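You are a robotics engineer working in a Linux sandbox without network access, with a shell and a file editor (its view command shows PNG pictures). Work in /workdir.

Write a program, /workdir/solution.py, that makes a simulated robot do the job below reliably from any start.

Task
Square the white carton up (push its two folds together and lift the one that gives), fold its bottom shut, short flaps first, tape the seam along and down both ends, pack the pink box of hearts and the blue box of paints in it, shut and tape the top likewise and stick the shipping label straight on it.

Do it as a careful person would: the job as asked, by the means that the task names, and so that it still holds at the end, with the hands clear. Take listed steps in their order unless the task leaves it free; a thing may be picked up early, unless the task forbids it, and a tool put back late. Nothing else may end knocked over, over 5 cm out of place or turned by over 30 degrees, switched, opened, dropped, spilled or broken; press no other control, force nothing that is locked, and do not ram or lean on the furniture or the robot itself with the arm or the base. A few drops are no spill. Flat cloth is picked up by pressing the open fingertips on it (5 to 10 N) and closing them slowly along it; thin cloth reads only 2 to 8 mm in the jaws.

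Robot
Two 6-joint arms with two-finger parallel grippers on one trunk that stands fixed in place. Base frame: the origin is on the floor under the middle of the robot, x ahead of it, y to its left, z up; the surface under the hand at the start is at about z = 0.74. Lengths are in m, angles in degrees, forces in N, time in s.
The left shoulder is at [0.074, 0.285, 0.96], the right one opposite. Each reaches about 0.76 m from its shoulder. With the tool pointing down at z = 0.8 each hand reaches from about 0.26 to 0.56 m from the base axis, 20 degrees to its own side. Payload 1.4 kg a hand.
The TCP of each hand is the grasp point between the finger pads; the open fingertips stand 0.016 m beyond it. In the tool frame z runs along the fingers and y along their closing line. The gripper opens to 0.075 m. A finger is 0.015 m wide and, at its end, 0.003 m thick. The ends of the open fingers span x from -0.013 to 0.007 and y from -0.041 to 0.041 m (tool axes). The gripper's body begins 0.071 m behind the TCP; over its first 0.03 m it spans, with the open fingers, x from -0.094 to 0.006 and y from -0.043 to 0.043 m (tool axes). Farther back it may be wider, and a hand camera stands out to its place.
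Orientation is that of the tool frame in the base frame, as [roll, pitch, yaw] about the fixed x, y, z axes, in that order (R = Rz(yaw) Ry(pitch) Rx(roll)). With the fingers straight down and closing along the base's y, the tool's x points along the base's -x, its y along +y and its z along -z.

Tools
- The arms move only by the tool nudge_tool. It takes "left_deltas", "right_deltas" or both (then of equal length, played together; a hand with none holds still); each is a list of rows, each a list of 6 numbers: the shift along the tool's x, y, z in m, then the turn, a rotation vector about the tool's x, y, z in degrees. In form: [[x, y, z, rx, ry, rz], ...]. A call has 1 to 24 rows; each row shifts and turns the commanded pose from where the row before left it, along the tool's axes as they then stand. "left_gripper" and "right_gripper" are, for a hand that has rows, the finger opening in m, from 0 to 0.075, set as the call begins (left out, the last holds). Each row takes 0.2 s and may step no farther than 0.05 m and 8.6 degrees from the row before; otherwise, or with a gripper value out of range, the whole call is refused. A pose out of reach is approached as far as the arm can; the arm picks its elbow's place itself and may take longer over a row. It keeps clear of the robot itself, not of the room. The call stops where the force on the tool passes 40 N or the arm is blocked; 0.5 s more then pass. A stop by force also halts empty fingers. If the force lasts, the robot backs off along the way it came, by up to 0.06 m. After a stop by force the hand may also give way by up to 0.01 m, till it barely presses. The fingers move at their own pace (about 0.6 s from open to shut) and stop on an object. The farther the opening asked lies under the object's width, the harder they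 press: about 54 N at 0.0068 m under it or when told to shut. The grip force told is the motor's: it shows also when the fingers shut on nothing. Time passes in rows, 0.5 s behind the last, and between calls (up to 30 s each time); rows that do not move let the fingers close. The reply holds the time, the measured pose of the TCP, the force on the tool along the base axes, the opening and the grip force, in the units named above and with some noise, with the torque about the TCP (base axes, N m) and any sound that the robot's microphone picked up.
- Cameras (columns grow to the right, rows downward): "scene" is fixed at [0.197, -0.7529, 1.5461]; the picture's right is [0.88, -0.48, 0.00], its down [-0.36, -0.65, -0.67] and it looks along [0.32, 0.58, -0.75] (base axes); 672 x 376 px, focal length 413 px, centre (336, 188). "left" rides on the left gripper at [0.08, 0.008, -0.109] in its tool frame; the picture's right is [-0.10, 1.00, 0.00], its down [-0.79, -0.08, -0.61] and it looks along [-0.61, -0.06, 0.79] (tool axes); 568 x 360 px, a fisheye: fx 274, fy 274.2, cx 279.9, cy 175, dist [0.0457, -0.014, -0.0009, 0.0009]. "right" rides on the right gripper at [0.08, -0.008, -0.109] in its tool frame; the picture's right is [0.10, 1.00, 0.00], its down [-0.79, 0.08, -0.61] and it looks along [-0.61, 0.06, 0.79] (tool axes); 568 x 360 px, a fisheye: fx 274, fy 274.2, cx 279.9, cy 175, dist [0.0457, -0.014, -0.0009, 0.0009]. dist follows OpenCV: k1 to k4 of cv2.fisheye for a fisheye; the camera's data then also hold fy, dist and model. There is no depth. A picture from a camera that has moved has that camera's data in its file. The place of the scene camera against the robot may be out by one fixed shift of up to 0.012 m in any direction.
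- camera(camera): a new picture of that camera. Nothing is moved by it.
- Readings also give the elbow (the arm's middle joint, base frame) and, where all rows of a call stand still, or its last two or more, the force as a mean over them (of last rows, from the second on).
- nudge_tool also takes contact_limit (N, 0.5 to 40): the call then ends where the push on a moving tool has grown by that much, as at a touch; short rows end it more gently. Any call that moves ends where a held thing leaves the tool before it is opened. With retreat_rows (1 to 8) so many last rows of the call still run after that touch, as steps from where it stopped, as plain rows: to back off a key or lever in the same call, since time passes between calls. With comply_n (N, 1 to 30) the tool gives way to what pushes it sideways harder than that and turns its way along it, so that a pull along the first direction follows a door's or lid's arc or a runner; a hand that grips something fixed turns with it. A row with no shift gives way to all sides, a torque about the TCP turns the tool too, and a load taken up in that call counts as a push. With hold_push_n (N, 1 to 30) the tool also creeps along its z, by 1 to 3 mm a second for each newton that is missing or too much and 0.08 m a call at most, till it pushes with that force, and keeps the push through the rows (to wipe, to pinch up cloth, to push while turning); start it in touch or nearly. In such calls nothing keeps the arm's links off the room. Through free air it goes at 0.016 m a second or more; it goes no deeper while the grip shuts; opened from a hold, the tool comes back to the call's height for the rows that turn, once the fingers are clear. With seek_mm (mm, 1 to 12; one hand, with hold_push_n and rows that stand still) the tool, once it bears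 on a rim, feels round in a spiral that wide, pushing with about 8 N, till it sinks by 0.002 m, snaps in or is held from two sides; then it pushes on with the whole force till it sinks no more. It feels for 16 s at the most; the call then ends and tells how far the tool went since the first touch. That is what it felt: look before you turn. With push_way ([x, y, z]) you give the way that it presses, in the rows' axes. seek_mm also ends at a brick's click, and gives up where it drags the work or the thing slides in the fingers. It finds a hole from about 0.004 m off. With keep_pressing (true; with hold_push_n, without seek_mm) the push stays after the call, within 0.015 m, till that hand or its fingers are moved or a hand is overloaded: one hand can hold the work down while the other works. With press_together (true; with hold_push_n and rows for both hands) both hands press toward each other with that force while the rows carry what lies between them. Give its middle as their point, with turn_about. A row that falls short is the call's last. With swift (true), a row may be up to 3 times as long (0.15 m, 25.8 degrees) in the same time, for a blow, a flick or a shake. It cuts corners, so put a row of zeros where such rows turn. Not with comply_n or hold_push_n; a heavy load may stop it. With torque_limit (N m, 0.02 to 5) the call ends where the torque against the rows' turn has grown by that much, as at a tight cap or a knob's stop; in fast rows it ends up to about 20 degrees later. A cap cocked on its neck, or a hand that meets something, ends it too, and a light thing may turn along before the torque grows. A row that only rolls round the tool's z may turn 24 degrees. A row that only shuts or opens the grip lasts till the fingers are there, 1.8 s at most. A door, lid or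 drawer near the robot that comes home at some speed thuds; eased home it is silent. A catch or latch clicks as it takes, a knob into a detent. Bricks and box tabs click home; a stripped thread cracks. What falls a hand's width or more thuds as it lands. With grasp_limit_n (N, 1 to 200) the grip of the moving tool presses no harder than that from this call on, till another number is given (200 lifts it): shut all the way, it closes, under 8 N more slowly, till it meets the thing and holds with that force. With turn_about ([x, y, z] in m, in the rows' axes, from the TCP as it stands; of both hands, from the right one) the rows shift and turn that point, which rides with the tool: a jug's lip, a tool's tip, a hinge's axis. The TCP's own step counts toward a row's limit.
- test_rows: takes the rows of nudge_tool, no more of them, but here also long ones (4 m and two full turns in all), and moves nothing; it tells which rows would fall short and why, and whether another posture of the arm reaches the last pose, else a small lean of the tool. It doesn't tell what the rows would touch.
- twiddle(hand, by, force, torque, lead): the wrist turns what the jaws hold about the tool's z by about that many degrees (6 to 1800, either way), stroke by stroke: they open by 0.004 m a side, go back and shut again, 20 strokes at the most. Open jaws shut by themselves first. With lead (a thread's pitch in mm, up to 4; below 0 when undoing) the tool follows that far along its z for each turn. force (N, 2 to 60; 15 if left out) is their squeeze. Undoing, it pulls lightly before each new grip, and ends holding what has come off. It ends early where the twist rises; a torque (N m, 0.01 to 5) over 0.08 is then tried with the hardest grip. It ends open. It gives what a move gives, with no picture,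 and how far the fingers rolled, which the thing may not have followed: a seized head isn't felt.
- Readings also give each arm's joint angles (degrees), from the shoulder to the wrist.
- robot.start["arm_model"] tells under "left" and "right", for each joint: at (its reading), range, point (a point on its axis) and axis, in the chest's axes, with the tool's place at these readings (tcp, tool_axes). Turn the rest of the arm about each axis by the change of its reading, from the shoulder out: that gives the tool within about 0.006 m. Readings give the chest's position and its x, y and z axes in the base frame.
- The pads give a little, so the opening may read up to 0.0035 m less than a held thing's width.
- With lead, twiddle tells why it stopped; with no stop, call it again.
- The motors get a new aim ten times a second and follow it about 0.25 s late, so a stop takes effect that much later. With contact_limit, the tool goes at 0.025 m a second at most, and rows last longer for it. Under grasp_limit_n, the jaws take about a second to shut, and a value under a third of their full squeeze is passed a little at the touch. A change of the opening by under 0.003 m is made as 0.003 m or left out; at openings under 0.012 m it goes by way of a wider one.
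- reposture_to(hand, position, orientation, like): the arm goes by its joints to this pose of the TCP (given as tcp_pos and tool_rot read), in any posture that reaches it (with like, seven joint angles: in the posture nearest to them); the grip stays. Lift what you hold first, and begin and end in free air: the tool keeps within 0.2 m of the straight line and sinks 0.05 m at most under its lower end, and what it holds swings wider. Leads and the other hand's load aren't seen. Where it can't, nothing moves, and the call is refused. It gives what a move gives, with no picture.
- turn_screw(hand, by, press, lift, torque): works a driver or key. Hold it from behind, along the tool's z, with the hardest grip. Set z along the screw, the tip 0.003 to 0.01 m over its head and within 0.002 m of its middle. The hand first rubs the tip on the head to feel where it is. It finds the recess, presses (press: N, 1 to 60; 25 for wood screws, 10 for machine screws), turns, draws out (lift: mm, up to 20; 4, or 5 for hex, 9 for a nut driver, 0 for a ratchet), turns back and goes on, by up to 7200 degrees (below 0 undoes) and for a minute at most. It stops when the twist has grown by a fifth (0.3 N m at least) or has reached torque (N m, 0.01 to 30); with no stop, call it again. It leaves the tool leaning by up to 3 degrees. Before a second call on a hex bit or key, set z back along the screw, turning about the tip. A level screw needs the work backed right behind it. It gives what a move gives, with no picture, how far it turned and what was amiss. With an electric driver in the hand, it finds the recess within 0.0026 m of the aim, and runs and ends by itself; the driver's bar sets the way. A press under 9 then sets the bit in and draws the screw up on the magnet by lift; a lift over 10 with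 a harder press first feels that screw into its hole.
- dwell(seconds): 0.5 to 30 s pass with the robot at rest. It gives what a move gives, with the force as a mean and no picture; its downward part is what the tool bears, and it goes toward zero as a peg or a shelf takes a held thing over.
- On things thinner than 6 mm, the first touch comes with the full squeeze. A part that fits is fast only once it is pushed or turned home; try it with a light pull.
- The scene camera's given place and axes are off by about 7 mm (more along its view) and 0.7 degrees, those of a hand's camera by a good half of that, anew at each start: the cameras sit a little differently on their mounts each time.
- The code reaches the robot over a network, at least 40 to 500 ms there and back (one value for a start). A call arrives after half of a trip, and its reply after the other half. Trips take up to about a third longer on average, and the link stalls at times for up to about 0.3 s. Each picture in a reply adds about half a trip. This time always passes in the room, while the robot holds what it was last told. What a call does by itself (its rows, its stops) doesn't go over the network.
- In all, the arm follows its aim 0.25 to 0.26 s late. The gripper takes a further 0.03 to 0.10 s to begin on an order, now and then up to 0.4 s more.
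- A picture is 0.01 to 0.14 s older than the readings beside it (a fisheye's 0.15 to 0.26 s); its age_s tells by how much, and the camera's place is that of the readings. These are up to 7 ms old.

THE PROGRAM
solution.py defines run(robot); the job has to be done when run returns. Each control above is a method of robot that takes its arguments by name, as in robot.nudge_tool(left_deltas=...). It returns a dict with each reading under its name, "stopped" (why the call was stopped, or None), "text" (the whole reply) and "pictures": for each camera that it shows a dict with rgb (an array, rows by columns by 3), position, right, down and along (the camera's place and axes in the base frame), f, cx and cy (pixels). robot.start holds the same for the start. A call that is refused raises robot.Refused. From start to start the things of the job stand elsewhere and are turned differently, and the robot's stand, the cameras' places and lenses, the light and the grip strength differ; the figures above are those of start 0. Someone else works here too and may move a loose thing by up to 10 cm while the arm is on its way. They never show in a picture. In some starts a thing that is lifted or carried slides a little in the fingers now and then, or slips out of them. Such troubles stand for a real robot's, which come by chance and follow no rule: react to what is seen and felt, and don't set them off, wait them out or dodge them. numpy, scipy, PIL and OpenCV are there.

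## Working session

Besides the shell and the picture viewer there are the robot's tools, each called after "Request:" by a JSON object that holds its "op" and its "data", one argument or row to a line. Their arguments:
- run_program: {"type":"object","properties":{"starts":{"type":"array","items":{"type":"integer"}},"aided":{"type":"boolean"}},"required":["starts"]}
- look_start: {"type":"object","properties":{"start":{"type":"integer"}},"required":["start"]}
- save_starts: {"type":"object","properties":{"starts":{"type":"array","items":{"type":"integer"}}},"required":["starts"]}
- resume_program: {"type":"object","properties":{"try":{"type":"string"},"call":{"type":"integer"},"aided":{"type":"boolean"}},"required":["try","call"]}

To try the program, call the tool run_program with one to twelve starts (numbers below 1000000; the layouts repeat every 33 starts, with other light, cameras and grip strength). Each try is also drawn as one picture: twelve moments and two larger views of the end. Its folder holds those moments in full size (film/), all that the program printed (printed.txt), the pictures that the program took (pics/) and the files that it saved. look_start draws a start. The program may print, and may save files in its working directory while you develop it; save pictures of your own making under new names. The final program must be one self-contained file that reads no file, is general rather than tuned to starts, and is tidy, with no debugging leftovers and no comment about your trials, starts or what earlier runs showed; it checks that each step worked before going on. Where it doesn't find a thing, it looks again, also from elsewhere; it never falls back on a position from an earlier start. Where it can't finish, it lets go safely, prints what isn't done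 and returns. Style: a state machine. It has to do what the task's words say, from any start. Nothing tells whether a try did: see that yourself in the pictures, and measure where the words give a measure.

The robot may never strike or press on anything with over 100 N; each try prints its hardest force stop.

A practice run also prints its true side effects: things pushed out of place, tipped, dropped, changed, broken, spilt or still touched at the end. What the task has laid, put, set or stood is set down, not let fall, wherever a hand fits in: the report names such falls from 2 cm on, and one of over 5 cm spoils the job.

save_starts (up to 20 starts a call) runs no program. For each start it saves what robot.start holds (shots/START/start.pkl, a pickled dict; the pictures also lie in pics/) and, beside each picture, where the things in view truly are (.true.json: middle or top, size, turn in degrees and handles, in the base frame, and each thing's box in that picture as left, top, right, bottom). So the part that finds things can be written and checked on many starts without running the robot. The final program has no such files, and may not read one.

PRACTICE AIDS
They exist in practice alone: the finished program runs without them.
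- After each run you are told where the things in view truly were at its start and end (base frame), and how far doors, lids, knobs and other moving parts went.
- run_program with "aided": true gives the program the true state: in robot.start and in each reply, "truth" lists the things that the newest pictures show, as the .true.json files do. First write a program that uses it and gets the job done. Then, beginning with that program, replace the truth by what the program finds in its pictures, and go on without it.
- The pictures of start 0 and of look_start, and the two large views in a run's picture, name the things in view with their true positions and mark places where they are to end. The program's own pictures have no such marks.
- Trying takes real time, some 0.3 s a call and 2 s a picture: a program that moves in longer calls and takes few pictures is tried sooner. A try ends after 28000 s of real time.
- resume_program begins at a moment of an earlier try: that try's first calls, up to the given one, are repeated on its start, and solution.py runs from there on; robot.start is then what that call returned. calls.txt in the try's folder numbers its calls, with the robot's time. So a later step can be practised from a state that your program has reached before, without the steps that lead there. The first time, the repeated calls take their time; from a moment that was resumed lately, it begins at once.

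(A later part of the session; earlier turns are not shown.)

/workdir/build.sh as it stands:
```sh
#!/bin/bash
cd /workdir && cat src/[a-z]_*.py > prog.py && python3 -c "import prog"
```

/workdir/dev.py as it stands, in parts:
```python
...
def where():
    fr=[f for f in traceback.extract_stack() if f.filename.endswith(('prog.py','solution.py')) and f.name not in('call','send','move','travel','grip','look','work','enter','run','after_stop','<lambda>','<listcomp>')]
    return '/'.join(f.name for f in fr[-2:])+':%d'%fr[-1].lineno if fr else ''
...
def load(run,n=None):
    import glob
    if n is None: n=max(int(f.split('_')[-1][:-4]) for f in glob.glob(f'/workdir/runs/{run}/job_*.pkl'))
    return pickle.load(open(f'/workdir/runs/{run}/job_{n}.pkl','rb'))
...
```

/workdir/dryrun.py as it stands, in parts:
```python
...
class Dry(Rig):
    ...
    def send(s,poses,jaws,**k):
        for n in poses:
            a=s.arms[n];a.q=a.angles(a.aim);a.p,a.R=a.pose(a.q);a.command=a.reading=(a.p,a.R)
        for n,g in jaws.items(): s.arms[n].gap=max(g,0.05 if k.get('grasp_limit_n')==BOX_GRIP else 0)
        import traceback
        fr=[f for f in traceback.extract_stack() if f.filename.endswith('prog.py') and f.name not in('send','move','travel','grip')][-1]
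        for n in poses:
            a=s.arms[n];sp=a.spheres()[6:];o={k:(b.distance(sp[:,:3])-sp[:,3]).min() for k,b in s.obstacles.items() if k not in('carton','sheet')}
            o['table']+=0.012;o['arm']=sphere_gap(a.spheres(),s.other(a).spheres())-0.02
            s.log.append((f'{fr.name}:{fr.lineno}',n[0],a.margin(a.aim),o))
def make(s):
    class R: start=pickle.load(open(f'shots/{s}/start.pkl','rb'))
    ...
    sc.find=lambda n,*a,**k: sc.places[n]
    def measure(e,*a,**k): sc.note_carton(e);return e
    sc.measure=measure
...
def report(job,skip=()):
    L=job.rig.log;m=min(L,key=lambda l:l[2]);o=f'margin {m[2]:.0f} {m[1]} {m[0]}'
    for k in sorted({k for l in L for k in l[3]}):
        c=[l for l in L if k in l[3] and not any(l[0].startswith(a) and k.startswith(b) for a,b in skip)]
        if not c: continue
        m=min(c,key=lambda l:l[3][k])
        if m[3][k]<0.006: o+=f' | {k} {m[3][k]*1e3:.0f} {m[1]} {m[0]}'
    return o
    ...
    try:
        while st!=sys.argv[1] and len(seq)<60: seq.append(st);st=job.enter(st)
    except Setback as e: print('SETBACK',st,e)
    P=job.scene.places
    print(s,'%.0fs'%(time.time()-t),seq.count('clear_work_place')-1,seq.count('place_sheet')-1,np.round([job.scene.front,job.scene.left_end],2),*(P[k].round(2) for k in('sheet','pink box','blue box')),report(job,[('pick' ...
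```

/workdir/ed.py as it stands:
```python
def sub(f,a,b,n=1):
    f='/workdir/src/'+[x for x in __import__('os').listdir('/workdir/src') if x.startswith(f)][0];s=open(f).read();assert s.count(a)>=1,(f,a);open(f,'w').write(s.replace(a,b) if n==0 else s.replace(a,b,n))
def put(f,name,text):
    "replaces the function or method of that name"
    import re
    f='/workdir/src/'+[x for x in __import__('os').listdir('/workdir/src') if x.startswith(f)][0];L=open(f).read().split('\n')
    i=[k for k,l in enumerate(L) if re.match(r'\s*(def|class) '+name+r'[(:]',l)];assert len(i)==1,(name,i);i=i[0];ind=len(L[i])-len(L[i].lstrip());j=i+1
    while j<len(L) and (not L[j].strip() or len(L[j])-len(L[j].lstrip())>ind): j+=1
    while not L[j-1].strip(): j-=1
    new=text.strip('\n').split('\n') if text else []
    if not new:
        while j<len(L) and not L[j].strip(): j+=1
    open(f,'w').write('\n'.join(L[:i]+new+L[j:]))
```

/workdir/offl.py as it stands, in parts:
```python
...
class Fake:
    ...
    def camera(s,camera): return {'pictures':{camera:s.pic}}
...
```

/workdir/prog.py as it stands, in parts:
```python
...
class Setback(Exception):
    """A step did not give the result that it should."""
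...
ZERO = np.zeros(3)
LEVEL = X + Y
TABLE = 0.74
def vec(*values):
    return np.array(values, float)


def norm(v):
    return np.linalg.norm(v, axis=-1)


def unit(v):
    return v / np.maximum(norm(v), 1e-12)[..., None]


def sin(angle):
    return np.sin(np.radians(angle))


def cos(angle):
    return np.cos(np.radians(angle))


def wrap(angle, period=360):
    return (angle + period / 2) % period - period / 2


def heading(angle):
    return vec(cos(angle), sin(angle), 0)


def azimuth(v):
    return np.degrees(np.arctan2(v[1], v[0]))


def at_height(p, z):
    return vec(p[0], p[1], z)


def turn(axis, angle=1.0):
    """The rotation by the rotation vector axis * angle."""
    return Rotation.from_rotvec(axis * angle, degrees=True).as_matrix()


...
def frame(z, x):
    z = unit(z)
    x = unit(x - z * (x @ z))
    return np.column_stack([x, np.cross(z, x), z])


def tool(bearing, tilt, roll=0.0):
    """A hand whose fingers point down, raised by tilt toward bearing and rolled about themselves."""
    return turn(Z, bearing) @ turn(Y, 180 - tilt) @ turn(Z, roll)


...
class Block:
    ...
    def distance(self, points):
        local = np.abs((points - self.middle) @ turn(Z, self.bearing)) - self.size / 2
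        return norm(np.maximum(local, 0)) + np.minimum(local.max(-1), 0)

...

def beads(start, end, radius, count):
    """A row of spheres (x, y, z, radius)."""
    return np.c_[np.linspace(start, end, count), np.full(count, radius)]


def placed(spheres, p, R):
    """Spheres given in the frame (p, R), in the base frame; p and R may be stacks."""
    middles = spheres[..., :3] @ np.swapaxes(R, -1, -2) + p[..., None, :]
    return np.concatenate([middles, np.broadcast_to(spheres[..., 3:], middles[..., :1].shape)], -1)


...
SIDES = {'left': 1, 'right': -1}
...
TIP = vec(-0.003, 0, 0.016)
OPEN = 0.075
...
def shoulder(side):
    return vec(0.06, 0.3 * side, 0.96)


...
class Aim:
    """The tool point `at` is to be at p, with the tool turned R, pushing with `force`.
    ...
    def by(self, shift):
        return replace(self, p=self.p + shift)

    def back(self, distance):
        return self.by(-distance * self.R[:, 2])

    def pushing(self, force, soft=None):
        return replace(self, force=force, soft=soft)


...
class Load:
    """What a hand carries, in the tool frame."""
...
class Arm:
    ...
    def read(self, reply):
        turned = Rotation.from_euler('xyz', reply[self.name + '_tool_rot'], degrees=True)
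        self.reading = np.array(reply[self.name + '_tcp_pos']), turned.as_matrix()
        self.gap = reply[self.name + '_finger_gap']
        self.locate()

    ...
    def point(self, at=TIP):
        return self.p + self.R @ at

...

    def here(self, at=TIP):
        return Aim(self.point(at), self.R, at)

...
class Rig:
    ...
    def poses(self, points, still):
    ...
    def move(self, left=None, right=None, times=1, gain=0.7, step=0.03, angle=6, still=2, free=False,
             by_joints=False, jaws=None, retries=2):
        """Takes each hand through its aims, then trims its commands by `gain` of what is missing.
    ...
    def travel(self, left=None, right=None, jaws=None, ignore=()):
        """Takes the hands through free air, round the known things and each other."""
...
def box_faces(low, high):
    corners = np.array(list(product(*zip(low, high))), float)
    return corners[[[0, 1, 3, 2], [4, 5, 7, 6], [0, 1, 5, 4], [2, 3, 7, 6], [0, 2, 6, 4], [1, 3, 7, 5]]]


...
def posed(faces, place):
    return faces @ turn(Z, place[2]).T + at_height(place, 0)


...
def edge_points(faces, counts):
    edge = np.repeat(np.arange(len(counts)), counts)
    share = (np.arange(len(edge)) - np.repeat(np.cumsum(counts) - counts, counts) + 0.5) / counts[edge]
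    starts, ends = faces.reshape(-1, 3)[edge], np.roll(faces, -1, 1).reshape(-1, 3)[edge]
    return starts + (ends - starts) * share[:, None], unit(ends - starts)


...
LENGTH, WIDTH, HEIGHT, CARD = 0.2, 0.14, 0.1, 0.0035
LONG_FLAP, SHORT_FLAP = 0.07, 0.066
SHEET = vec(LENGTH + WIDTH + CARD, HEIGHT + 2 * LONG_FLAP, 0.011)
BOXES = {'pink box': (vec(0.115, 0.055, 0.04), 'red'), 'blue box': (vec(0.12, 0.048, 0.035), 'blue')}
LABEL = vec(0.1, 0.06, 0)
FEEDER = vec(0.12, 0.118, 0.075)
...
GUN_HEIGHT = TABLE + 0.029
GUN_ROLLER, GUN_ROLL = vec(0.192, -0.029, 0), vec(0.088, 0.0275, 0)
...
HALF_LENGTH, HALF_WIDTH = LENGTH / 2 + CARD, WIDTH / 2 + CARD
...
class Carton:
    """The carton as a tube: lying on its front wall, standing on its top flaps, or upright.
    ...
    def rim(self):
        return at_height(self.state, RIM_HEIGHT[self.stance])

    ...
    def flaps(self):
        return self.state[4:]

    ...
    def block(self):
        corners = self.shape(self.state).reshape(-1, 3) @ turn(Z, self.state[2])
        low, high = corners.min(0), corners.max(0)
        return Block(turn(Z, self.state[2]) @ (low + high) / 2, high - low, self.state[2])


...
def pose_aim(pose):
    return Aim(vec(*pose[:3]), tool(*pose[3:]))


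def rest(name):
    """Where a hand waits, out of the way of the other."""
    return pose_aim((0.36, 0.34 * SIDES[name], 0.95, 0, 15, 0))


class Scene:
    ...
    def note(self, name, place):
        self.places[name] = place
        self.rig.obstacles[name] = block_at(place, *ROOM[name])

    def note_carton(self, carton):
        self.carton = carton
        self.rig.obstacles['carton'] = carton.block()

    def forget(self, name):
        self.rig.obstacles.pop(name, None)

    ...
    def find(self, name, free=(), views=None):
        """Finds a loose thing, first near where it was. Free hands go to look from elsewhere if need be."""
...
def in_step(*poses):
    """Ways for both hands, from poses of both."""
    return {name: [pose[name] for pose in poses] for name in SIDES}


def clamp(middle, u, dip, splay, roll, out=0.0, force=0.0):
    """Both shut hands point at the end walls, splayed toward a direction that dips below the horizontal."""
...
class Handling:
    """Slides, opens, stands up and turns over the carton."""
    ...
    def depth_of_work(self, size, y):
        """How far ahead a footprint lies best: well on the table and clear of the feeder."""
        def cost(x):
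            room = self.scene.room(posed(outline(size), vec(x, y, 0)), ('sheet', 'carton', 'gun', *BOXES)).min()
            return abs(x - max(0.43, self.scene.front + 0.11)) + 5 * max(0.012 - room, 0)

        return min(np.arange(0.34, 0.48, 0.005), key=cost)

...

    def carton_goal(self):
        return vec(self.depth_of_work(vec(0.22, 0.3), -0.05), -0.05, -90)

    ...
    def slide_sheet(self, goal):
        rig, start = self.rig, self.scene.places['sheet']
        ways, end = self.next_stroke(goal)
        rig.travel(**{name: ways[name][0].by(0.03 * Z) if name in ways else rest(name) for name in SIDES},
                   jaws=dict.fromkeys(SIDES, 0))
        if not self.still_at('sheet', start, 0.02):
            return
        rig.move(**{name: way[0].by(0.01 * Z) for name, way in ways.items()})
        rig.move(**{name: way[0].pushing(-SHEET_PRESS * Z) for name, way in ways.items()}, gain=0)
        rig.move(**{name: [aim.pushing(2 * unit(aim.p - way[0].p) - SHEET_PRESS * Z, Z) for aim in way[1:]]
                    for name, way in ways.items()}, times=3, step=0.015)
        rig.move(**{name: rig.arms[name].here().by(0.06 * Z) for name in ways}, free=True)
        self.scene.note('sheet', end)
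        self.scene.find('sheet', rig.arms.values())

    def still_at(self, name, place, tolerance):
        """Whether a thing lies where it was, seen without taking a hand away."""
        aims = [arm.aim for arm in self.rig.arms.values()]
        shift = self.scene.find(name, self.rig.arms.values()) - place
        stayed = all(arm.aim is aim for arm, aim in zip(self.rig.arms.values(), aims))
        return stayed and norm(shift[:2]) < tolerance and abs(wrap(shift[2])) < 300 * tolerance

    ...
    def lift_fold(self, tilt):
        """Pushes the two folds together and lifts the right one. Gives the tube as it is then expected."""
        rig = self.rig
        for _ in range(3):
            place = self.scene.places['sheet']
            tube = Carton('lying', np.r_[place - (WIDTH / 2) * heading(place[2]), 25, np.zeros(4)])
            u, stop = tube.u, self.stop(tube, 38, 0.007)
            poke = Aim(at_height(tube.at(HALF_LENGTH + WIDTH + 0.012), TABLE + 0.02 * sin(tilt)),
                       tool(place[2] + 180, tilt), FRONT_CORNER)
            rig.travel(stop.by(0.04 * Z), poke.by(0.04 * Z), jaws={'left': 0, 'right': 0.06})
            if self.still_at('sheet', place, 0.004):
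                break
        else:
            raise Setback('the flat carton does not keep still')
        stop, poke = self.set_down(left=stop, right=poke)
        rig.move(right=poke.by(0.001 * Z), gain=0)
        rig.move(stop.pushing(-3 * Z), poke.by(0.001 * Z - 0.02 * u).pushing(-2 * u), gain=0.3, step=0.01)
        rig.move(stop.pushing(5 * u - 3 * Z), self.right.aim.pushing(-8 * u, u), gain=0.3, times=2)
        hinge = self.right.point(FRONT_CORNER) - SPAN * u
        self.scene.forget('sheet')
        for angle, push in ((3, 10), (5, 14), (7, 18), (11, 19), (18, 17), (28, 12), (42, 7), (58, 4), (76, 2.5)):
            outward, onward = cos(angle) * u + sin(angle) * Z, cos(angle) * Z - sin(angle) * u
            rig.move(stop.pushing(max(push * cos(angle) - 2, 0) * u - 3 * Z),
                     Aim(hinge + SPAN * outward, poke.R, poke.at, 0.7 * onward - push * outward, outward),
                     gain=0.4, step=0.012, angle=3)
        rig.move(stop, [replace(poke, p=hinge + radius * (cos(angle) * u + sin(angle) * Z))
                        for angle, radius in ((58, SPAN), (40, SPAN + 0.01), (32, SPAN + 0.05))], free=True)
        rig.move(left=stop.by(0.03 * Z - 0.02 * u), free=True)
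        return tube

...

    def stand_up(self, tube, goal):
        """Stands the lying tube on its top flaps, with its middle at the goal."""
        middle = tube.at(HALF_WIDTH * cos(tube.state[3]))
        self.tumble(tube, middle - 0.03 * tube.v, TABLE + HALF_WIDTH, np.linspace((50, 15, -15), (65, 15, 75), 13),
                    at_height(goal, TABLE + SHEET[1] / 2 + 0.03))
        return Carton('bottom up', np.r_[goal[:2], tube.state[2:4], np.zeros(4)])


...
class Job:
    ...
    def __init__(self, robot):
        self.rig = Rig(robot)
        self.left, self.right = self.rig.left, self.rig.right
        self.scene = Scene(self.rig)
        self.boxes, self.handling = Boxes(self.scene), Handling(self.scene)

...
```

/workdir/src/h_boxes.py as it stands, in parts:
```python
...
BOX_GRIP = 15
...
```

```bash
cd /workdir && cat > src/h_carrying.py <<'E'


# ---------------------------------------------------------------- carrying the boxes and the gun

HOVER, CARRY = 0.04, 0.045


@dataclass
class Grip:
    """How a thing is taken, and the load that it is in its own frame, whose origin lies on the table."""
    opening: float
    width: float
    squeeze: float
    load: Load


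def box_grip(size):
    middle = size[2] / 2 * Z
    return Grip(OPEN, size[1], 15, Load(0.7, middle, beads(middle - 0.042 * X, middle + 0.042 * X, 0.024, 5)))


GRIPS = {name: box_grip(size) for name, (size, _) in BOXES.items()}
GRIPS['gun'] = Grip(0.06, 0.021, 200, Load(4.5, vec(0.075, 0.02, 0.029), np.vstack([
    beads((-0.09, 0, 0), (0.03, 0, 0), 0.017, 5), beads((0.15, -0.015, 0), GUN_ROLLER, 0.028, 2),
    [(*GUN_ROLL + 0.03 * heading(angle), 0.03) for angle in range(0, 360, 45)]]) + (0, 0, 0.029, 0)))


def outline(size):
    """Points round a footprint."""
    faces = box_faces((*-size[:2] / 2, 0), (*size[:2] / 2, TABLE - 0.1))[-1:]
    return np.vstack([faces[0], edge_points(faces, np.full(4, 7))[0]])


class Carrier:
    """Picks things up and sets them down with one hand."""

    def __init__(self, scene, hand):
        self.scene, self.rig, self.arm = scene, scene.rig, scene.rig.arms[hand]

    def go(self, way, **options):
        self.rig.move(**{self.arm.name: way}, **options)

    def grasp_cost(self, name, grasp):
        margin = self.arm.margin(grasp, grasp.by(0.06 * Z))
        if margin < 3:
            return np.inf
        spheres = self.arm.spheres(self.arm.angles(grasp), GRIPS[name].opening)
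        room = (self.scene.room(spheres[:, :3], (name, 'sheet')) - spheres[:, 3]).min()
        return max(12 - margin, 0) / 10 + 200 * max(0.008 - room, 0)

    def pick(self, name, planner):
        """Takes a thing by the grasp that a planner gives first, once it is seen to lie under the hand."""
        arm, grip = self.arm, GRIPS[name]
        for _ in range(4):
            place, plan = self.scene.places[name], planner()
            self.rig.travel(**{arm.name: plan[0].by(HOVER * Z)}, jaws={arm.name: grip.opening})
            if self.scene.still_at(name, place, 0.008, [arm]):
                break
        else:
            raise Setback(f'the {name} does not keep still')
        grasp = plan[0].by((self.scene.places[name] - place) * LEVEL)
        self.go(grasp.by(0.025 * Z))
        self.go(grasp, times=2)
        self.rig.grip(grip.squeeze, **{arm.name: 0})
        if abs(arm.gap - grip.width) > 0.007:
            raise Setback(f'the {name} is not in the jaws')
        origin = (at_height(self.scene.places[name], TABLE) - arm.p) @ arm.R
        axes = grasp.R.T @ turn(Z, place[2])
        arm.load = Load(grip.load.weight, origin + axes @ grip.load.centre, placed(grip.load.spheres, origin, axes))
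        self.scene.forget(name)
        self.go(grasp.by(CARRY * Z), free=True)
        return plan

    def let_go(self, release, opening):
        self.go(release.by(0.012 * Z), times=2)
        self.go(release.by(-0.002 * Z), gain=0)
        self.arm.load = None
        self.go(release, gain=0)
        self.rig.grip(**{self.arm.name: opening})

    def put(self, name, release, spot):
        self.rig.travel(**{self.arm.name: release.by(CARRY * Z)})
        self.let_go(release, GRIPS[name].opening)
        self.go(release.by(0.06 * Z), free=True)
        self.scene.note(name, spot)
        self.scene.find(name, [self.arm])


def box_grasp(name, place, flip, tilt, lean=0, offset=0.0, base=TABLE):
    """The jaws across a box, tilted along it and leant across it, off its middle toward the hand's camera."""
    top = at_height(place, base + BOXES[name][0][2] - 0.004) - offset * heading(place[2] + flip)
    return Aim(top, turn(Z, place[2] + flip) @ turn(X, lean) @ tool(0, tilt), ZERO)


class Boxes(Carrier):
    """Takes the boxes out of the way, and later into the carton."""

    def best_grasp(self, name, place, flip, tilt, offset=0.0):
        grasps = [(abs(lean) / 10, box_grasp(name, place, flip, tilt, lean, offset)) for lean in (0, -8, 8, -18, 18)]
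        return min(((cost + self.grasp_cost(name, grasp), grasp) for cost, grasp in grasps), key=lambda pair: pair[0])

    def intrusion(self, name, place, keep_out):
        """How far a box at this place reaches into a block, beyond the table, or too near other things."""
        points = posed(outline(BOXES[name][0]), place)
        return max(-keep_out.distance(points).min(), self.scene.front + 0.015 - points[:, 0].min(),
                   points[:, 1].max() - self.scene.left_end + 0.005, 0.025 - self.scene.room(points, [name]).min())

    def plan_shift(self, name, keep_out):
        """Grasps that take a box from its place to a handy one outside a block."""
        place = self.scene.places[name]

        def spot_cost(spot):
            reach = norm((spot - shoulder(1))[:2])
            return (60 * max(self.intrusion(name, spot, keep_out), 0) + 12 * max(reach - 0.42, 0.2 - reach, 0)
                    + spot[0] + spot[1] + abs(spot[2] + 60) / 300)

        spots = [vec(*spot) for spot in product(np.arange(self.scene.front + 0.04, 0.6, 0.02),
                                                np.arange(0.18, 0.44, 0.016), range(-90, 1, 18))]
        plans, spots = [], sorted(spots, key=spot_cost)[:30:3]
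        for flip, tilt in product((0, 180), range(-20, 51, 10)):
            cost, grasp = self.best_grasp(name, place, flip, tilt)
            for spot, spot_flip in product(spots, (0, 180)) if np.isfinite(cost) else ():
                release_cost, release = self.best_grasp(name, spot, spot_flip, tilt)
                plans.append((cost + release_cost + abs(tilt) / 40 + 2 * spot_cost(spot), grasp, release, spot))
        return cheapest(plans, f'the {name} is out of reach')

    def shift(self, name, keep_out):
        self.put(name, *self.pick(name, partial(self.plan_shift, name, keep_out))[1:])

    def plan_packing(self, name):
        """A grasp and a release in the carton. The lower box is held so that the camera passes outside the flap."""
        carton, lower = self.scene.carton, name == PACKING_ORDER[0]
        base = TABLE + 2 * CARD + (0 if lower else BOXES[PACKING_ORDER[0]][0][2])
        offset, plans = 0.022 if lower else 0.01, []
        for flip, tilt in product((0, 180), (-7, -2, 4) if lower else (-7, 0, 6)):
            cost, grasp = self.best_grasp(name, self.scene.places[name], flip, tilt, offset)
            release = box_grasp(name, carton.state[:3], 0, min(tilt, -5) if lower else tilt, 0, offset, base)
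            plans.append((cost + abs(tilt - (-7 if lower else 2)) / 10, grasp, release))
        return cheapest(plans, f'the {name} cannot be taken upright')

    def pack(self, name):
        release = self.pick(name, partial(self.plan_packing, name))[1]
        heights = np.linspace(self.scene.carton.rim[2] + LONG_FLAP + 0.055, release.p[2] + 0.025, 5)
        way = [self.arm.eased(replace(release, p=at_height(release.p, z))) for z in heights]
        self.rig.travel(left=way[0])
        self.go(way[0])
        self.go(way[1:], step=0.015)
        self.let_go(self.arm.eased(release), BOXES[name][0][1] + 0.016)
        self.go(way[::-1], step=0.02, free=True)


def gun_grasp(place, tilt, backward=False):
    return Aim(at_height(place, GUN_HEIGHT), tool(place[2] + 180 * backward, tilt), ZERO)


class Gun(Carrier):
    """Turns the gun so that it can be taken for taping, which is with the hand's camera over the roll."""

    def __init__(self, scene, hand):
        super().__init__(scene, hand)
        self.home = self.parking = self.slant = None

    def plan_move(self, spots, spot_cost):
        place, plans = self.scene.places['gun'], []
        for tilt, backward in product(range(0, 51, 8), (False, True)):
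            grasp = gun_grasp(place, tilt, backward)
            cost = self.grasp_cost('gun', grasp) + abs(tilt - 8) / 40
            for spot in spots if np.isfinite(cost) else ():
                release = gun_grasp(spot, tilt, backward)
                plans.append((cost + self.grasp_cost('gun', release) + spot_cost(spot), grasp, release, spot))
        return cheapest(plans, 'the gun is out of reach')

    def parking_cost(self, spot):
        roll, nose = posed(np.array([GUN_ROLL, GUN_ROLLER]), spot)
        astray = max(self.scene.front + 0.07 - roll[0], -0.52 - roll[1], roll[1] + 0.43, nose[1] + 0.35,
                     0.05 - self.scene.room(at_height(nose, TABLE), ['gun']), 0)
        margin = self.arm.margin(*(gun_grasp(spot, slant, True).by(up * Z) for slant in (0, 9) for up in (0, 0.06)))
        return 100 * astray + max(16 - margin, 0) / 4 + abs(spot[2] - 65) / 100

    def turn_round(self):
        spots = sorted((vec(*spot) for spot in product(np.arange(0.28, 0.46, 0.02), np.arange(-0.6, -0.47, 0.02),
                                                       range(40, 90, 6))), key=self.parking_cost)[:24]
        _, release, spot = self.pick('gun', partial(self.plan_move, spots, self.parking_cost))
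        self.home = self.scene.places['gun'] if self.home is None else self.home
        self.put('gun', release, spot)

    def plan_taking(self, slant):
        grasp = gun_grasp(self.scene.places['gun'], slant, True)
        return cheapest([(self.grasp_cost('gun', grasp), grasp)], 'the gun does not lie handy')

    def take(self, slant):
        self.pick('gun', partial(self.plan_taking, slant))
        self.parking, self.slant = self.scene.places['gun'], slant

    def park(self):
        self.put('gun', gun_grasp(self.parking, self.slant, True), self.parking)

    def put_back(self):
        self.put('gun', *self.pick('gun', partial(self.plan_move, [self.home], lambda spot: 0))[1:])
E
rm src/h_boxes.py
cat > src/j_closing.py <<'E'


# ---------------------------------------------------------------- folding and taping

class Folding:
    """Folds the upper flaps in. The walls give more easily than the flaps, so a hand always steadies them."""

    def __init__(self, scene):
        self.scene, self.rig = scene, scene.rig
        self.left, self.right = self.rig.left, self.rig.right

    @staticmethod
    def pad(R, way, gap):
        """The tip of the finger whose pad faces along a way."""
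        return TIP - np.sign(way @ R[:, 1]) * gap / 2 * Y

    def push_flap(self, arm, hinge, way, R):
        """Folds a short flap with a finger's pad, while the other hand bears against the push."""
        at, other = self.pad(R, way, 0.06), self.rig.other(arm)
        hold = other.aim

        def both(angle):
            push = 4.5 * min(1, 0.3 + angle / 30) * (cos(angle) * way - sin(angle) * Z)
            return {arm.name: Aim(hinge + 0.05 * (sin(angle) * way + cos(angle) * Z), R, at, push),
                    other.name: hold.pushing(hold.force - 3 * np.clip(min(angle / 15, 1.2 * cos(angle)), 0, 1) * way)}

        self.rig.move(**{arm.name: Aim(hinge - 0.02 * way + 0.052 * Z, R, at)}, jaws={arm.name: 0.06})
        for angles in np.array_split(np.linspace(0, 112, 13), 3):
            self.rig.move(**in_step(*map(both, angles)), gain=0.3)
        end = arm.here(at)
        self.rig.move(**{arm.name: [end.by(0.02 * Z), replace(end, p=at_height(end.p, hinge[2] + 0.06))],
                         other.name: hold}, free=True)

    def short_flaps(self, carton):
        rig, u = self.rig, carton.u
        left_hinge, right_hinge = (carton.at(side * (HALF_LENGTH - CARD / 2), 0, -0.004) for side in (-1, 1))
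        right_R, left_R = tool(carton.state[2] + 90, 28), turn(carton.v, -22) @ tool(carton.state[2] + 90, 20)
        pinch = Aim(right_hinge + 0.035 * Z, right_R)
        rig.travel(Aim(left_hinge + 0.09 * Z - 0.02 * u, left_R, self.pad(left_R, u, 0.06)), pinch.by(0.055 * Z),
                   jaws=dict.fromkeys(SIDES, 0.06))
        rig.move(right=pinch, times=2)
        rig.grip(right=0)
        rig.move(right=pinch.pushing(-3 * Z), gain=0)
        self.push_flap(self.left, left_hinge, u, left_R)
        stop = Aim(left_hinge - 0.004 * u - 0.015 * Z, left_R)
        rig.move(left=[stop.by(0.065 * Z - 0.036 * u), stop.by(-0.021 * u)], jaws={'left': 0}, free=True)
        rig.move(left=stop)
        rig.move(right=pinch.by(0.01 * Z), gain=0, jaws={'right': 0.06}, still=4)
        self.push_flap(self.right, right_hinge, -u, right_R)
        rig.move([stop.by(0.005 * Z - 0.026 * u), stop.by(0.075 * Z - 0.046 * u)], pinch.by(0.055 * Z + 0.04 * u),
                 free=True)

    @staticmethod
    def straddle(carton, name, roll, gap, inset=0.014, up=0.0, press=0.0):
        """Jaws round the end of a long flap, the inner finger on the short flap. Rolling them folds the long one."""
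        side, tilt = SIDES[name], 68
        roll = max(roll, 15) if name == 'right' else roll
        level = tool(azimuth(side * carton.u) + 0.15 * roll * (name == 'left'), tilt)
        at = vec(0.007, -np.sign(side * carton.v @ level[:, 1]) * gap / 2, 0.016 - 0.035 / sin(tilt))
        return Aim(carton.at(-side * LENGTH / 2, side * (0.071 - inset), up - 0.002 + 0.008 * sin(roll)),
                   level @ turn(Z, roll), at, -press * Z, Z if press > 3 else None)

    def long_flaps(self, carton):
        """Folds both long flaps over the short ones; the left hand ends holding them shut."""
        rig, left, right = self.rig, partial(self.straddle, carton, 'left'), partial(self.straddle, carton, 'right')

        def both(*arguments, **options):
            return left(*arguments, **options), right(*arguments, **options)

        above = both(0, 0.05, 0.025, 0.045)
        rig.travel(*(aim.back(0.075) for aim in above), jaws=dict.fromkeys(SIDES, 0.05))
        rig.move(*(aim.back(0.06) for aim in above))
        rig.move(*above)
        rig.move(*both(0, 0.05, 0.025, press=3), gain=0.3)
        rig.move(*both(0, 0.05, 0.025, press=7), gain=0.5)
        rig.move(*both(0, 0.022, press=7), jaws=dict.fromkeys(SIDES, 0.022), gain=0.5)
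        for roll in (20, 40, 58, 76):
            rig.move(*both(roll, 0.022, press=7), gain=0.4)
        self.left.trim = np.zeros(6)
        rig.move(left=left(45, 0.03, press=4), jaws={'left': 0.03}, gain=0.3)
        rig.move(left=left(10, 0.05, 0.03, 0.005), jaws={'left': 0.05}, gain=0.3)
        rig.move(left=Aim(carton.at(-0.06, 0.04, 0.056), tool(carton.state[2], 60, -16)), jaws={'left': OPEN}, free=True)

        def hold(up, press, roll=0.0, along=-0.03, soft=None):
            return Aim(carton.at(along, 0, up), tool(carton.state[2], 55, roll), force=-press * Z, soft=soft)

        for aim in (hold(0.054, 0, -16), hold(0.04, 2, -6), hold(0.028, 4)):
            rig.move(left=aim, gain=0.5)
        self.right.trim = np.zeros(6)
        rig.move(right=right(76, 0.034).pushing(-2 * Z, Z), jaws={'right': 0.034}, gain=0)
        rig.move(right=right(76, 0.034, up=0.003).back(0.06), free=True)
        for aim, gap in ((hold(0.016, 8), 0.06), (hold(0.006, 11), 0.06), (hold(0, 11, 0, 0, Z), 0.045),
                         (hold(0, 15, 0, 0, Z), 0.045)):
            rig.move(left=aim, jaws={'left': gap}, gain=0.5)
        if self.left.point()[2] > carton.rim[2] + 0.014:
            raise Setback('the long flaps do not go down')
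        self.scene.note_carton(replace(carton, state=np.r_[carton.state[:4], np.full(4, 90)]))


@dataclass
class TapingPose:
    """How the arms pass each other: the carton's y, the grip's slant, the gun's last pitch, the left hand's hold."""
    y: float
    slant: float
    pitch: float
    hold_at: tuple
    hold_turn: tuple


TAPING = {'bottom up': TapingPose(-0.065, 9, 80, (0.024, -0.026), (71, 36, -33)),
          'upright': TapingPose(-0.095, -1, 78, (0.015, -0.045), (46, 25, -37))}
ROLLER_RADIUS, TAPE_DOWN = 0.013, 0.058


class Taping:
    """Runs the gun's roller up the right wall, along the seam and down the left wall of the shut carton."""

    def __init__(self, scene):
        self.scene, self.rig, self.carton = scene, scene.rig, scene.carton
        self.left, self.right, self.pose = self.rig.left, self.rig.right, TAPING[self.carton.stance]
        self.grip = gun_grasp(ZERO, self.pose.slant, True).R
        self.wall = HALF_LENGTH + ROLLER_RADIUS

    def roller(self, along, up, pitch, push=(0, 0), soft=None):
        """The roller's middle by the carton's rim. The gun points down, pitched toward the right."""
        u = self.carton.u
        gun = frame(-self.carton.v, sin(pitch) * u - cos(pitch) * Z)
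        return Aim(self.carton.at(along, 0, up), gun @ self.grip, GUN_ROLLER @ self.grip, push[0] * u + push[1] * Z, soft)

    def roll(self, *arguments, gain=0.5, **options):
        """Moves the roller; tells where it has got to, along the seam and above the rim."""
        self.rig.move(right=self.roller(*arguments, **options), gain=gain)
        return np.array([self.carton.u, Z]) @ (self.right.point(self.right.aim.at) - self.carton.rim)

    def up_right_wall(self):
        u = self.carton.u
        self.rig.travel(right=self.roller(0.2, 0.03, -15))
        for along in (self.wall + 0.02, self.wall + 0.02, self.wall + 0.007):
            self.roll(along, -TAPE_DOWN, -15, gain=0.7)
        self.roll(self.wall, -TAPE_DOWN, -15, (-4, 0), gain=0.3)
        for up in (-0.035, -0.014):
            along, _ = self.roll(self.wall, up, -15, (-4, 0), u)
        self.roll(along, -0.012, -15, (-1.5, 0))
        if not any(self.roll(along, 0.018, -15, (0, 1), gain=0.7)[1] > 0.014 for _ in range(4)):
            raise Setback('the roller does not get over the rim')
        self.roll(along - 0.02, 0.018, -15, (-1, 0))
        self.roll(along - 0.025, 0.015, -15, (0, -10), gain=0.3)
        self.roll(0.06, 0.015, -12, (-1.5, -10), Z)

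    def along_seam(self):
        here = self.left.here()
        self.rig.move(left=[here.by(0.02 * Z), here.by(0.04 * Z - 0.15 * self.carton.u)], free=True)
        self.rig.travel(left=pose_aim((0.34, 0.45, 0.98, 25, 40, 0)), jaws={'left': 0.04})
        for along, pitch in ((0.03, -5), (-0.005, 5), (-0.035, 20), (-0.06, 40), (-0.078, 60), (-0.086, self.pose.pitch)):
            self.roll(along, 0.015, pitch, (-1.5, -10 if pitch < 50 else -7), Z)

    def down_left_wall(self):
        rig, pose, u = self.rig, self.pose, self.carton.u
        hold = Aim(self.carton.at(*pose.hold_at), tool(self.carton.state[2] + pose.hold_turn[0], *pose.hold_turn[1:]))
        rig.travel(left=hold.by(0.03 * Z))
        rig.move(left=hold.pushing(-14 * Z), gain=0.3, times=2)
        top = (self.right.point(self.right.aim.at) - self.carton.rim)[2]
        for goal in np.arange(-0.094, -0.14, -0.006):
            along, up = self.roll(goal, top, pose.pitch, (-1, -5), gain=0)
            if up < top - 0.005:
                break
        if not any(self.roll(min(along, -self.wall), -0.006, pose.pitch, (0, -2))[1] < 0 for _ in range(4)):
            raise Setback('the roller does not get over the rim')
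        for goal in (-0.008, -0.02, -0.035, -0.05, -TAPE_DOWN):
            along, up = self.roll(-self.wall, goal, pose.pitch, (4.5, -1.5), u, gain=0.4)
        if up > -0.04:
            raise Setback('the roller does not get down the wall')
        self.roll(along, -TAPE_DOWN, pose.pitch, gain=0.3)
        rig.move(left=hold.by(0.03 * Z), free=True)
        rig.travel(left=pose_aim((0.34, 0.45, 0.98, 25, 40, 0)))
        return along

    def cut(self, along):
        """Pitches the blade against the tape, then takes the gun away."""
        self.rig.heard = ''
        for pitch in (62, 50, 42, 34, 26):
            self.roll(along - 0.003, -TAPE_DOWN, pitch)
            if 'snap' in self.rig.heard:
                break
        self.rig.move(right=[self.roller(along - 0.02, up, pitch) for up in (-0.05, 0.06)], free=True)

    def lay(self):
        self.up_right_wall()
        self.along_seam()
        self.cut(self.down_left_wall())
E
cat > e1.py <<'E'
from ed import *
sub('a',"def beads(",'''def cheapest(plans, failure):
    """The plan with the least cost, which is its first item, without that cost."""
    best = min(plans, key=lambda plan: plan[0], default=[np.inf])
    if not np.isfinite(best[0]):
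        raise Setback(failure)
    return best[1:]


def beads(''')
sub('b',"    def here(",'''    def eased(self, aim):
        """The aim leant away from the shoulder just as far as the arm's reach needs."""
        axis = np.cross(unit((aim.p - shoulder(self.side)) * LEVEL), Z)
        aims = [replace(aim, R=turn(axis, lean) @ aim.R) for lean in range(0, 45, 2)]
        return next((each for each in aims if self.margin(each) > 6), aims[-1])

    def here(''')
sub('e',"LABEL = vec(","PACKING_ORDER = list(BOXES)\nLABEL = vec(")
put('i','still_at','')
sub('g',"    def measure(",'''    def still_at(self, name, place, tolerance, free):
        """Whether a thing lies where it was, seen without taking a hand away."""
        aims = [arm.aim for arm in free]
        shift = self.find(name, free) - place
        stayed = all(arm.aim is aim for arm, aim in zip(free, aims))
        return stayed and norm(shift[:2]) < tolerance and abs(wrap(shift[2], 180)) < 500 * tolerance

    def measure(''')
sub('i',"self.still_at('sheet', start, 0.02)","self.scene.still_at('sheet', start, 0.015, rig.arms.values())")
sub('i',"self.still_at('sheet', place, 0.004)","self.scene.still_at('sheet', place, 0.004, rig.arms.values())")
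put('i','carton_goal','''
    def closing_place(self, stance):
        return vec(self.depth_of_work(vec(0.22, 0.3), -0.06), TAPING[stance].y, -92)

    def packing_place(self):
        return vec(max(0.38, self.scene.front + 0.065), 0.02, -90)
''')
put('i','tumble','''
    def tumble(self, grasp, u, poses, landing):
        """Lifts the carton by its end walls, turns it through poses of the clamp, and sets it down."""
        rig = self.rig
        rig.travel(**clamp(grasp + 0.01 * Z, u, 50, 25, -10, 0.025), jaws=dict.fromkeys(SIDES, 0))
        rig.move(**clamp(grasp, u, *poses[0], 0.01), times=2)
        for force in (3, 7):
            rig.move(**clamp(grasp, u, *poses[0], 0, force), gain=0)
        out = norm(self.left.point() - self.right.point()) / 2 - HALF_LENGTH
        if abs(out) > 0.012:
            raise Setback('the carton is not between the hands')
        self.scene.forget('carton')
        high, u = at_height(landing, max(landing[2] + 0.025, 0.895)), -Y
        rig.move(**clamp(high, u, *poses[0], out, 7), gain=0, step=0.015)
        for part in np.array_split(poses[1:], 4):
            rig.move(**in_step(*[clamp(high, u, *pose, out, 7) for pose in part]), gain=0)
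        rig.move(**clamp(landing + 0.015 * Z, u, *poses[-1], out, 7), gain=0, step=0.015)
        rig.move(**clamp(landing - 0.008 * Z, u, *poses[-1], out, 7), gain=0)
        rig.move(**clamp(landing, u, *poses[-1], 0.01), free=True)
        away = clamp(landing + 0.04 * Z, u, 62, 28, poses[-1][2] - 30, 0.05)
        rig.move(**in_step(clamp(landing, u, *poses[-1], 0.03), away), free=True)
''')
put('i','stand_up','''
    def stand_up(self, tube):
        """Stands the lying tube on its top flaps, which point away from the robot."""
        landing = vec(self.closing_place('bottom up')[0], -0.015, TABLE + SHEET[1] / 2 + 0.03)
        self.tumble(at_height(tube.at(HALF_WIDTH * cos(tube.state[3]), -0.03), TABLE + HALF_WIDTH), tube.u,
                    np.linspace((50, 15, -15), (65, 15, 75), 13), landing)
        return Carton('bottom up', np.r_[landing[:2], -90, tube.state[3], np.zeros(4)])

    def turn_over(self, carton):
        landing = at_height(self.packing_place(), TABLE + 0.072)
        self.tumble(carton.at(0, 0, -0.07), carton.u, np.linspace((48, 15, -20), (62, 15, 132), 21), landing)
        return Carton('upright', np.r_[landing[:2], -90, 90, np.zeros(4)])

    def shove(self, carton, goal):
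        """Slides the standing carton between both hands."""
        moved = replace(carton, state=np.r_[goal, carton.state[3:]])

        def beside(where, out, force=0.0, up=0.0):
            return clamp(where.at(0, 0, up - (0.035 if carton.stance == 'upright' else 0.06)), where.u, 75, 38, 20, out, force)

        self.rig.travel(**beside(carton, 0.04, up=0.02), jaws=dict.fromkeys(SIDES, 0))
        self.rig.move(**beside(carton, 0.01))
        self.rig.move(**beside(carton, 0, 5), gain=0)
        self.rig.move(**beside(moved, 0, 5), gain=0, step=0.015, still=4)
        self.rig.move(**in_step(beside(moved, 0.02), beside(moved, 0.05, up=0.03)), free=True)
        return moved
''')
sub('z',"self.boxes, self.handling = Boxes(self.scene), Handling(self.scene)","""self.boxes, self.gun = Boxes(self.scene, 'left'), Gun(self.scene, 'right')
        self.handling, self.folding = Handling(self.scene), Folding(self.scene)""")
put('z','stand_up','''
    def look_at_carton(self, expected, flap_doubt=4):
        return self.scene.measure(expected, (0.012, 0.012, 5, 8, *[flap_doubt] * 4), [self.left, self.right])

    def stand_up(self):
        self.look_at_carton(self.handling.stand_up(self.scene.carton))
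        return 'place_carton'

    def shoved_to(self, goal, tolerance):
        """Whether the carton stands at a goal. If not, it is shoved there and looked at."""
        off = self.scene.carton.state[:3] - goal
        if norm(off[:2]) < tolerance and abs(off[2]) < 250 * tolerance:
            return True
        self.look_at_carton(self.handling.shove(self.scene.carton, goal))
        return False

    def place_carton(self):
        return 'fold_short_flaps' if self.shoved_to(self.handling.closing_place(self.scene.carton.stance), 0.012) else 'place_carton'

    def fold_short_flaps(self):
        carton = self.scene.carton
        self.folding.short_flaps(carton)
        carton = self.look_at_carton(replace(carton, state=np.r_[carton.state[:4], 60, 60, carton.flaps[2:]]), 10)
        if carton.flaps[:2].min() < 40:
            raise Setback('a short flap has not stayed folded')
        return 'fold_long_flaps'

    def fold_long_flaps(self):
        self.folding.long_flaps(self.scene.carton)
        return 'take_gun'

    def take_gun(self):
        if self.gun.home is None:
            self.gun.turn_round()
        self.gun.take(TAPING[self.scene.carton.stance].slant)
        return 'tape'

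    def tape(self):
        Taping(self.scene).lay()
        self.gun.park()
        carton = self.look_at_carton(self.scene.carton)
        return 'turn_over' if carton.stance == 'bottom up' else 'label'

    def turn_over(self):
        if self.shoved_to(self.handling.packing_place() * vec(1, 0, 1), 0.02):
            self.look_at_carton(self.handling.turn_over(self.scene.carton))
            return 'pack'
        return 'turn_over'

    def pack(self):
        self.rig.travel(right=rest('right'))
        for name in PACKING_ORDER:
            self.boxes.pack(name)
        self.look_at_carton(self.scene.carton)
        return 'place_carton'

    def label(self):
        return 'put_gun_back'

    def put_gun_back(self):
        self.gun.put_back()
        return 'finish'

    def finish(self):
        self.rig.travel(rest('left'), rest('right'))
''')
E
python3 e1.py && ./build.sh && python3 - <<'E'
import re
s=open('/workdir/dryrun.py').read()
s=s.replace("for n,g in jaws.items(): s.arms[n].gap=max(g,0.05 if k.get('grasp_limit_n')==BOX_GRIP else 0)","for n,g in jaws.items(): s.arms[n].gap=max(g,0.05 if k.get('grasp_limit_n')==15 else 0.021*('grasp_limit_n' in k))")
s=s.replace("not in('send','move','travel','grip')","not in('send','move','travel','grip','go','roll','<genexpr>')")
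s=s.replace("report(job,[('pick','pink'),('pick','blue')])","report(job,[('pick','pink'),('pick','blue'),('pick','gun'),('let_go','table'),('pick','table')])")
s=s.replace("while st!=sys.argv[1]","while st and st!=sys.argv[1]")
open('/workdir/dryrun.py','w').write(s)
E
python3 dryrun.py none 0 3 9 14 23 27 2>&1 | tail -12
```

```text
SETBACK tape the right hand cannot reach [ 0.36 -0.23  0.78]
0 23s 2 2 [0.2  0.39] [  0.36  -0.08 -90.  ] [  0.4    0.32 -90.  ] [  0.28   0.32 -36.  ] margin -1 l tumble:1659 | arm -6 l down_left_wall:1872 | gun -3 r shove:1696 | pink box -3 l tumble:1657
3 27s 2 1 [0.23 0.52] [  0.41  -0.08 -90.  ] [  0.39   0.34 -54.  ] [  0.29   0.34 -72.  ] margin 1 r down_left_wall:1862 | gun -3 r shove:1696 | label -6 l long_flaps:1776
9 27s 2 1 [0.3  0.54] [  0.43  -0.08 -90.  ] [  0.36   0.4  -72.  ] [  0.46   0.36 -72.  ] margin 1 r down_left_wall:1862
14 27s 2 2 [0.32 0.52] [  0.44  -0.08 -90.  ] [  0.46   0.36 -72.  ] [  0.38   0.34 -72.  ] margin 0 r down_left_wall:1862
23 30s 2 2 [0.3  0.34] [  0.43  -0.08 -90.  ] [0.52 0.29 0.  ] [0.38 0.29 0.  ] margin 1 r down_left_wall:1862 | blue box 6 l tumble:1657 | pink box -2 l tumble:1657
27 28s 2 2 [0.19 0.38] [  0.37  -0.08 -90.  ] [  0.41   0.32 -36.  ] [  0.27   0.32 -36.  ] margin 2 r up_right_wall:1837 | gun -3 r shove:1696 | pink box 5 l tumble:1670
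```

```bash
cd /workdir
cat > solution.py <<'E'
import sys; sys.path.insert(0,'/workdir')
from dev import *
def run(robot): go(robot)
E
sed -n '1657p;1659p;1862p;1872p;1837p;1696p;1776p' prog.py
```

```text
        rig.move(**clamp(grasp, u, *poses[0], 0.01), times=2)
            rig.move(**clamp(grasp, u, *poses[0], 0, force), gain=0)
        self.rig.move(**beside(moved, 0, 5), gain=0, step=0.015, still=4)
            rig.move(*both(roll, 0.022, press=7), gain=0.4)
            self.roll(along, -TAPE_DOWN, -15, gain=0.7)
            along, up = self.roll(goal, top, pose.pitch, (-1, -5), gain=0)
        rig.move(left=hold.by(0.03 * Z), free=True)
```

Request:
{"op": "run_program", "data": {
  "starts": [9],
  "aided": true
}}

```text
start 9: the program ran to its end; ended at 148 s after 94 calls; force stops 0; side effects: none; picture: runs/065_start9/film.png
truly, at the start (base frame, m): pink box of hearts middle [0.503, 0.27, 0.76], turned 41.0 degrees; white carton inside top [0.473, -0.012, 0.813], turned -112.0 degrees; blue box of paints middle [0.37, 0.251, 0.757], turned -12.0 degrees; shipping label middle [0.655, 0.244, 0.815], turned -65.0 degrees; white carton back bottom flap middle [0.381, -0.126, 0.751], turned to 0.0 degrees (shut 90.0, open 0.0); white carton right bottom flap middle [0.374, -0.155, 0.744], turned to -0.0 degrees (shut 90.0, open 0.0); white carton front bottom flap middle [0.434, 0.004, 0.742], turned to 0.0 degrees (shut 90.0, open 0.0); white carton left bottom flap middle [0.449, 0.03, 0.748], turned to 0.0 degrees (shut 90.0, open 0.0); white carton back wall middle [0.461, -0.158, 0.751], turned to 178.0 degrees (shut 90.0, open 0.0); white carton right wall middle [0.45, -0.187, 0.744], turned to 2.0 degrees (shut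 90.0, open 0.0); white carton left wall middle [0.526, -0.001, 0.748], turned to 2.0 degrees (shut 90.0, open 0.0); white carton back top flap middle [0.541, -0.191, 0.751], turned to 0.0 degrees (shut 90.0, open 0.0); white carton right top flap middle [0.526, -0.217, 0.744], turned to -0.0 degrees (shut 90.0, open 0.0); white carton front top flap middle [0.594, -0.061, 0.742], turned to 0.0 degrees (shut 90.0, open 0.0); white carton left top flap middle [0.602, -0.032, 0.748], turned to 0.0 degrees (shut 90.0, open 0.0); label feeder middle [0.685, 0.258, 0.777], turned -65.0 degrees
truly, at the end (base frame, m): white carton middle [0.422, 0.011, 0.742], turned -89.0 degrees; white carton inside top [0.377, 0.01, 0.813], turned -89.0 degrees; blue box of paints middle [0.449, 0.362, 0.757], turned -161.0 degrees; shipping label middle [0.655, 0.244, 0.815], turned -65.0 degrees; white carton left wall middle [0.421, 0.041, 0.748], turned to 2.0 degrees (shut 90.0, open 0.0); white carton right wall middle [0.425, -0.159, 0.744], turned to 2.0 degrees (shut 90.0, open 0.0); white carton left bottom flap middle [0.339, 0.04, 0.748], turned to 0.0 degrees (shut 90.0, open 0.0); white carton left top flap middle [0.503, 0.043, 0.748], turned to 0.0 degrees (shut 90.0, open 0.0); white carton right bottom flap middle [0.343, -0.16, 0.744], turned to 0.0 degrees (shut 90.0, open 0.0); white carton back wall middle [0.425, -0.128, 0.751], turned to 178.0 degrees (shut 90.0, open 0.0); white carton right top flap middle [0.508, -0.157, 0.744], turned to -0.0 degrees (shut 90.0, open 0.0); white carton front bottom flap middle [0.335, 0.01, 0.742], turned to 0.1 degrees (shut 90.0, open 0.0); white carton back bottom flap middle [0.338, -0.13, 0.751], turned to 0.0 degrees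 (shut 90.0, open 0.0); white carton back top flap middle [0.511, -0.127, 0.751], turned to 0.0 degrees (shut 90.0, open 0.0); red tape gun middle [0.516, -0.443, 0.769], turned 7.0 degrees; label feeder middle [0.685, 0.258, 0.777], turned -65.0 degrees
truly, parts that move: white carton back bottom flap turns from 90 (shut) to 0 (open) degrees: 0 at the start, 0 to 0 on the way, 0 at the end; white carton right bottom flap turns from 90 (shut) to 0 (open) degrees: -0 at the start, -0 to -0 on the way, 0 at the end; white carton front bottom flap turns from 90 (shut) to 0 (open) degrees: 0 at the start, 0 to 0.1 on the way, 0.1 at the end; white carton left bottom flap turns from 90 (shut) to 0 (open) degrees: 0 at the start, 0 to 0 on the way, 0 at the end; white carton back wall turns from 90 (shut) to 0 (open) degrees: 178 at the start, 178 to 178 on the way, 178 at the end; white carton right wall turns from 90 (shut) to 0 (open) degrees: 2 at the start, 2 to 2 on the way, 2 at the end; white carton left wall turns from 90 (shut) to 0 (open) degrees: 2 at the start, 2 to 2 on the way, 2 at the end; white carton back top flap turns from 90 (shut) to 0 (open) degrees: 0 at the start, 0 to 0 on the way, 0 at the end

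    try: job.work(state or 'survey');save(job,None)
         ~~~~~~~~^^^^^^^^^^^^^^^^^^^
  File "/workdir/prog.py", line 2013, in work
    state = self.enter(state)
  File "/workdir/dev.py", line 85, in enter
    try: return _enter(self,st)
                ~~~~~~^^^^^^^^^
  File "/workdir/prog.py", line 2009, in enter
    return getattr(self, state)()
           ~~~~~~~~~~~~~~~~~~~~^^
  File "/workdir/prog.py", line 1929, in open_sheet
    self.look_at_tube(self.handling.lift_fold(22))
                      ~~~~~~~~~~~~~~~~~~~~~~~^^^^
  File "/workdir/prog.py", line 1611, in lift_fold
    raise Setback('the flat carton does not keep still')
prog.Setback: the flat carton does not keep still
```

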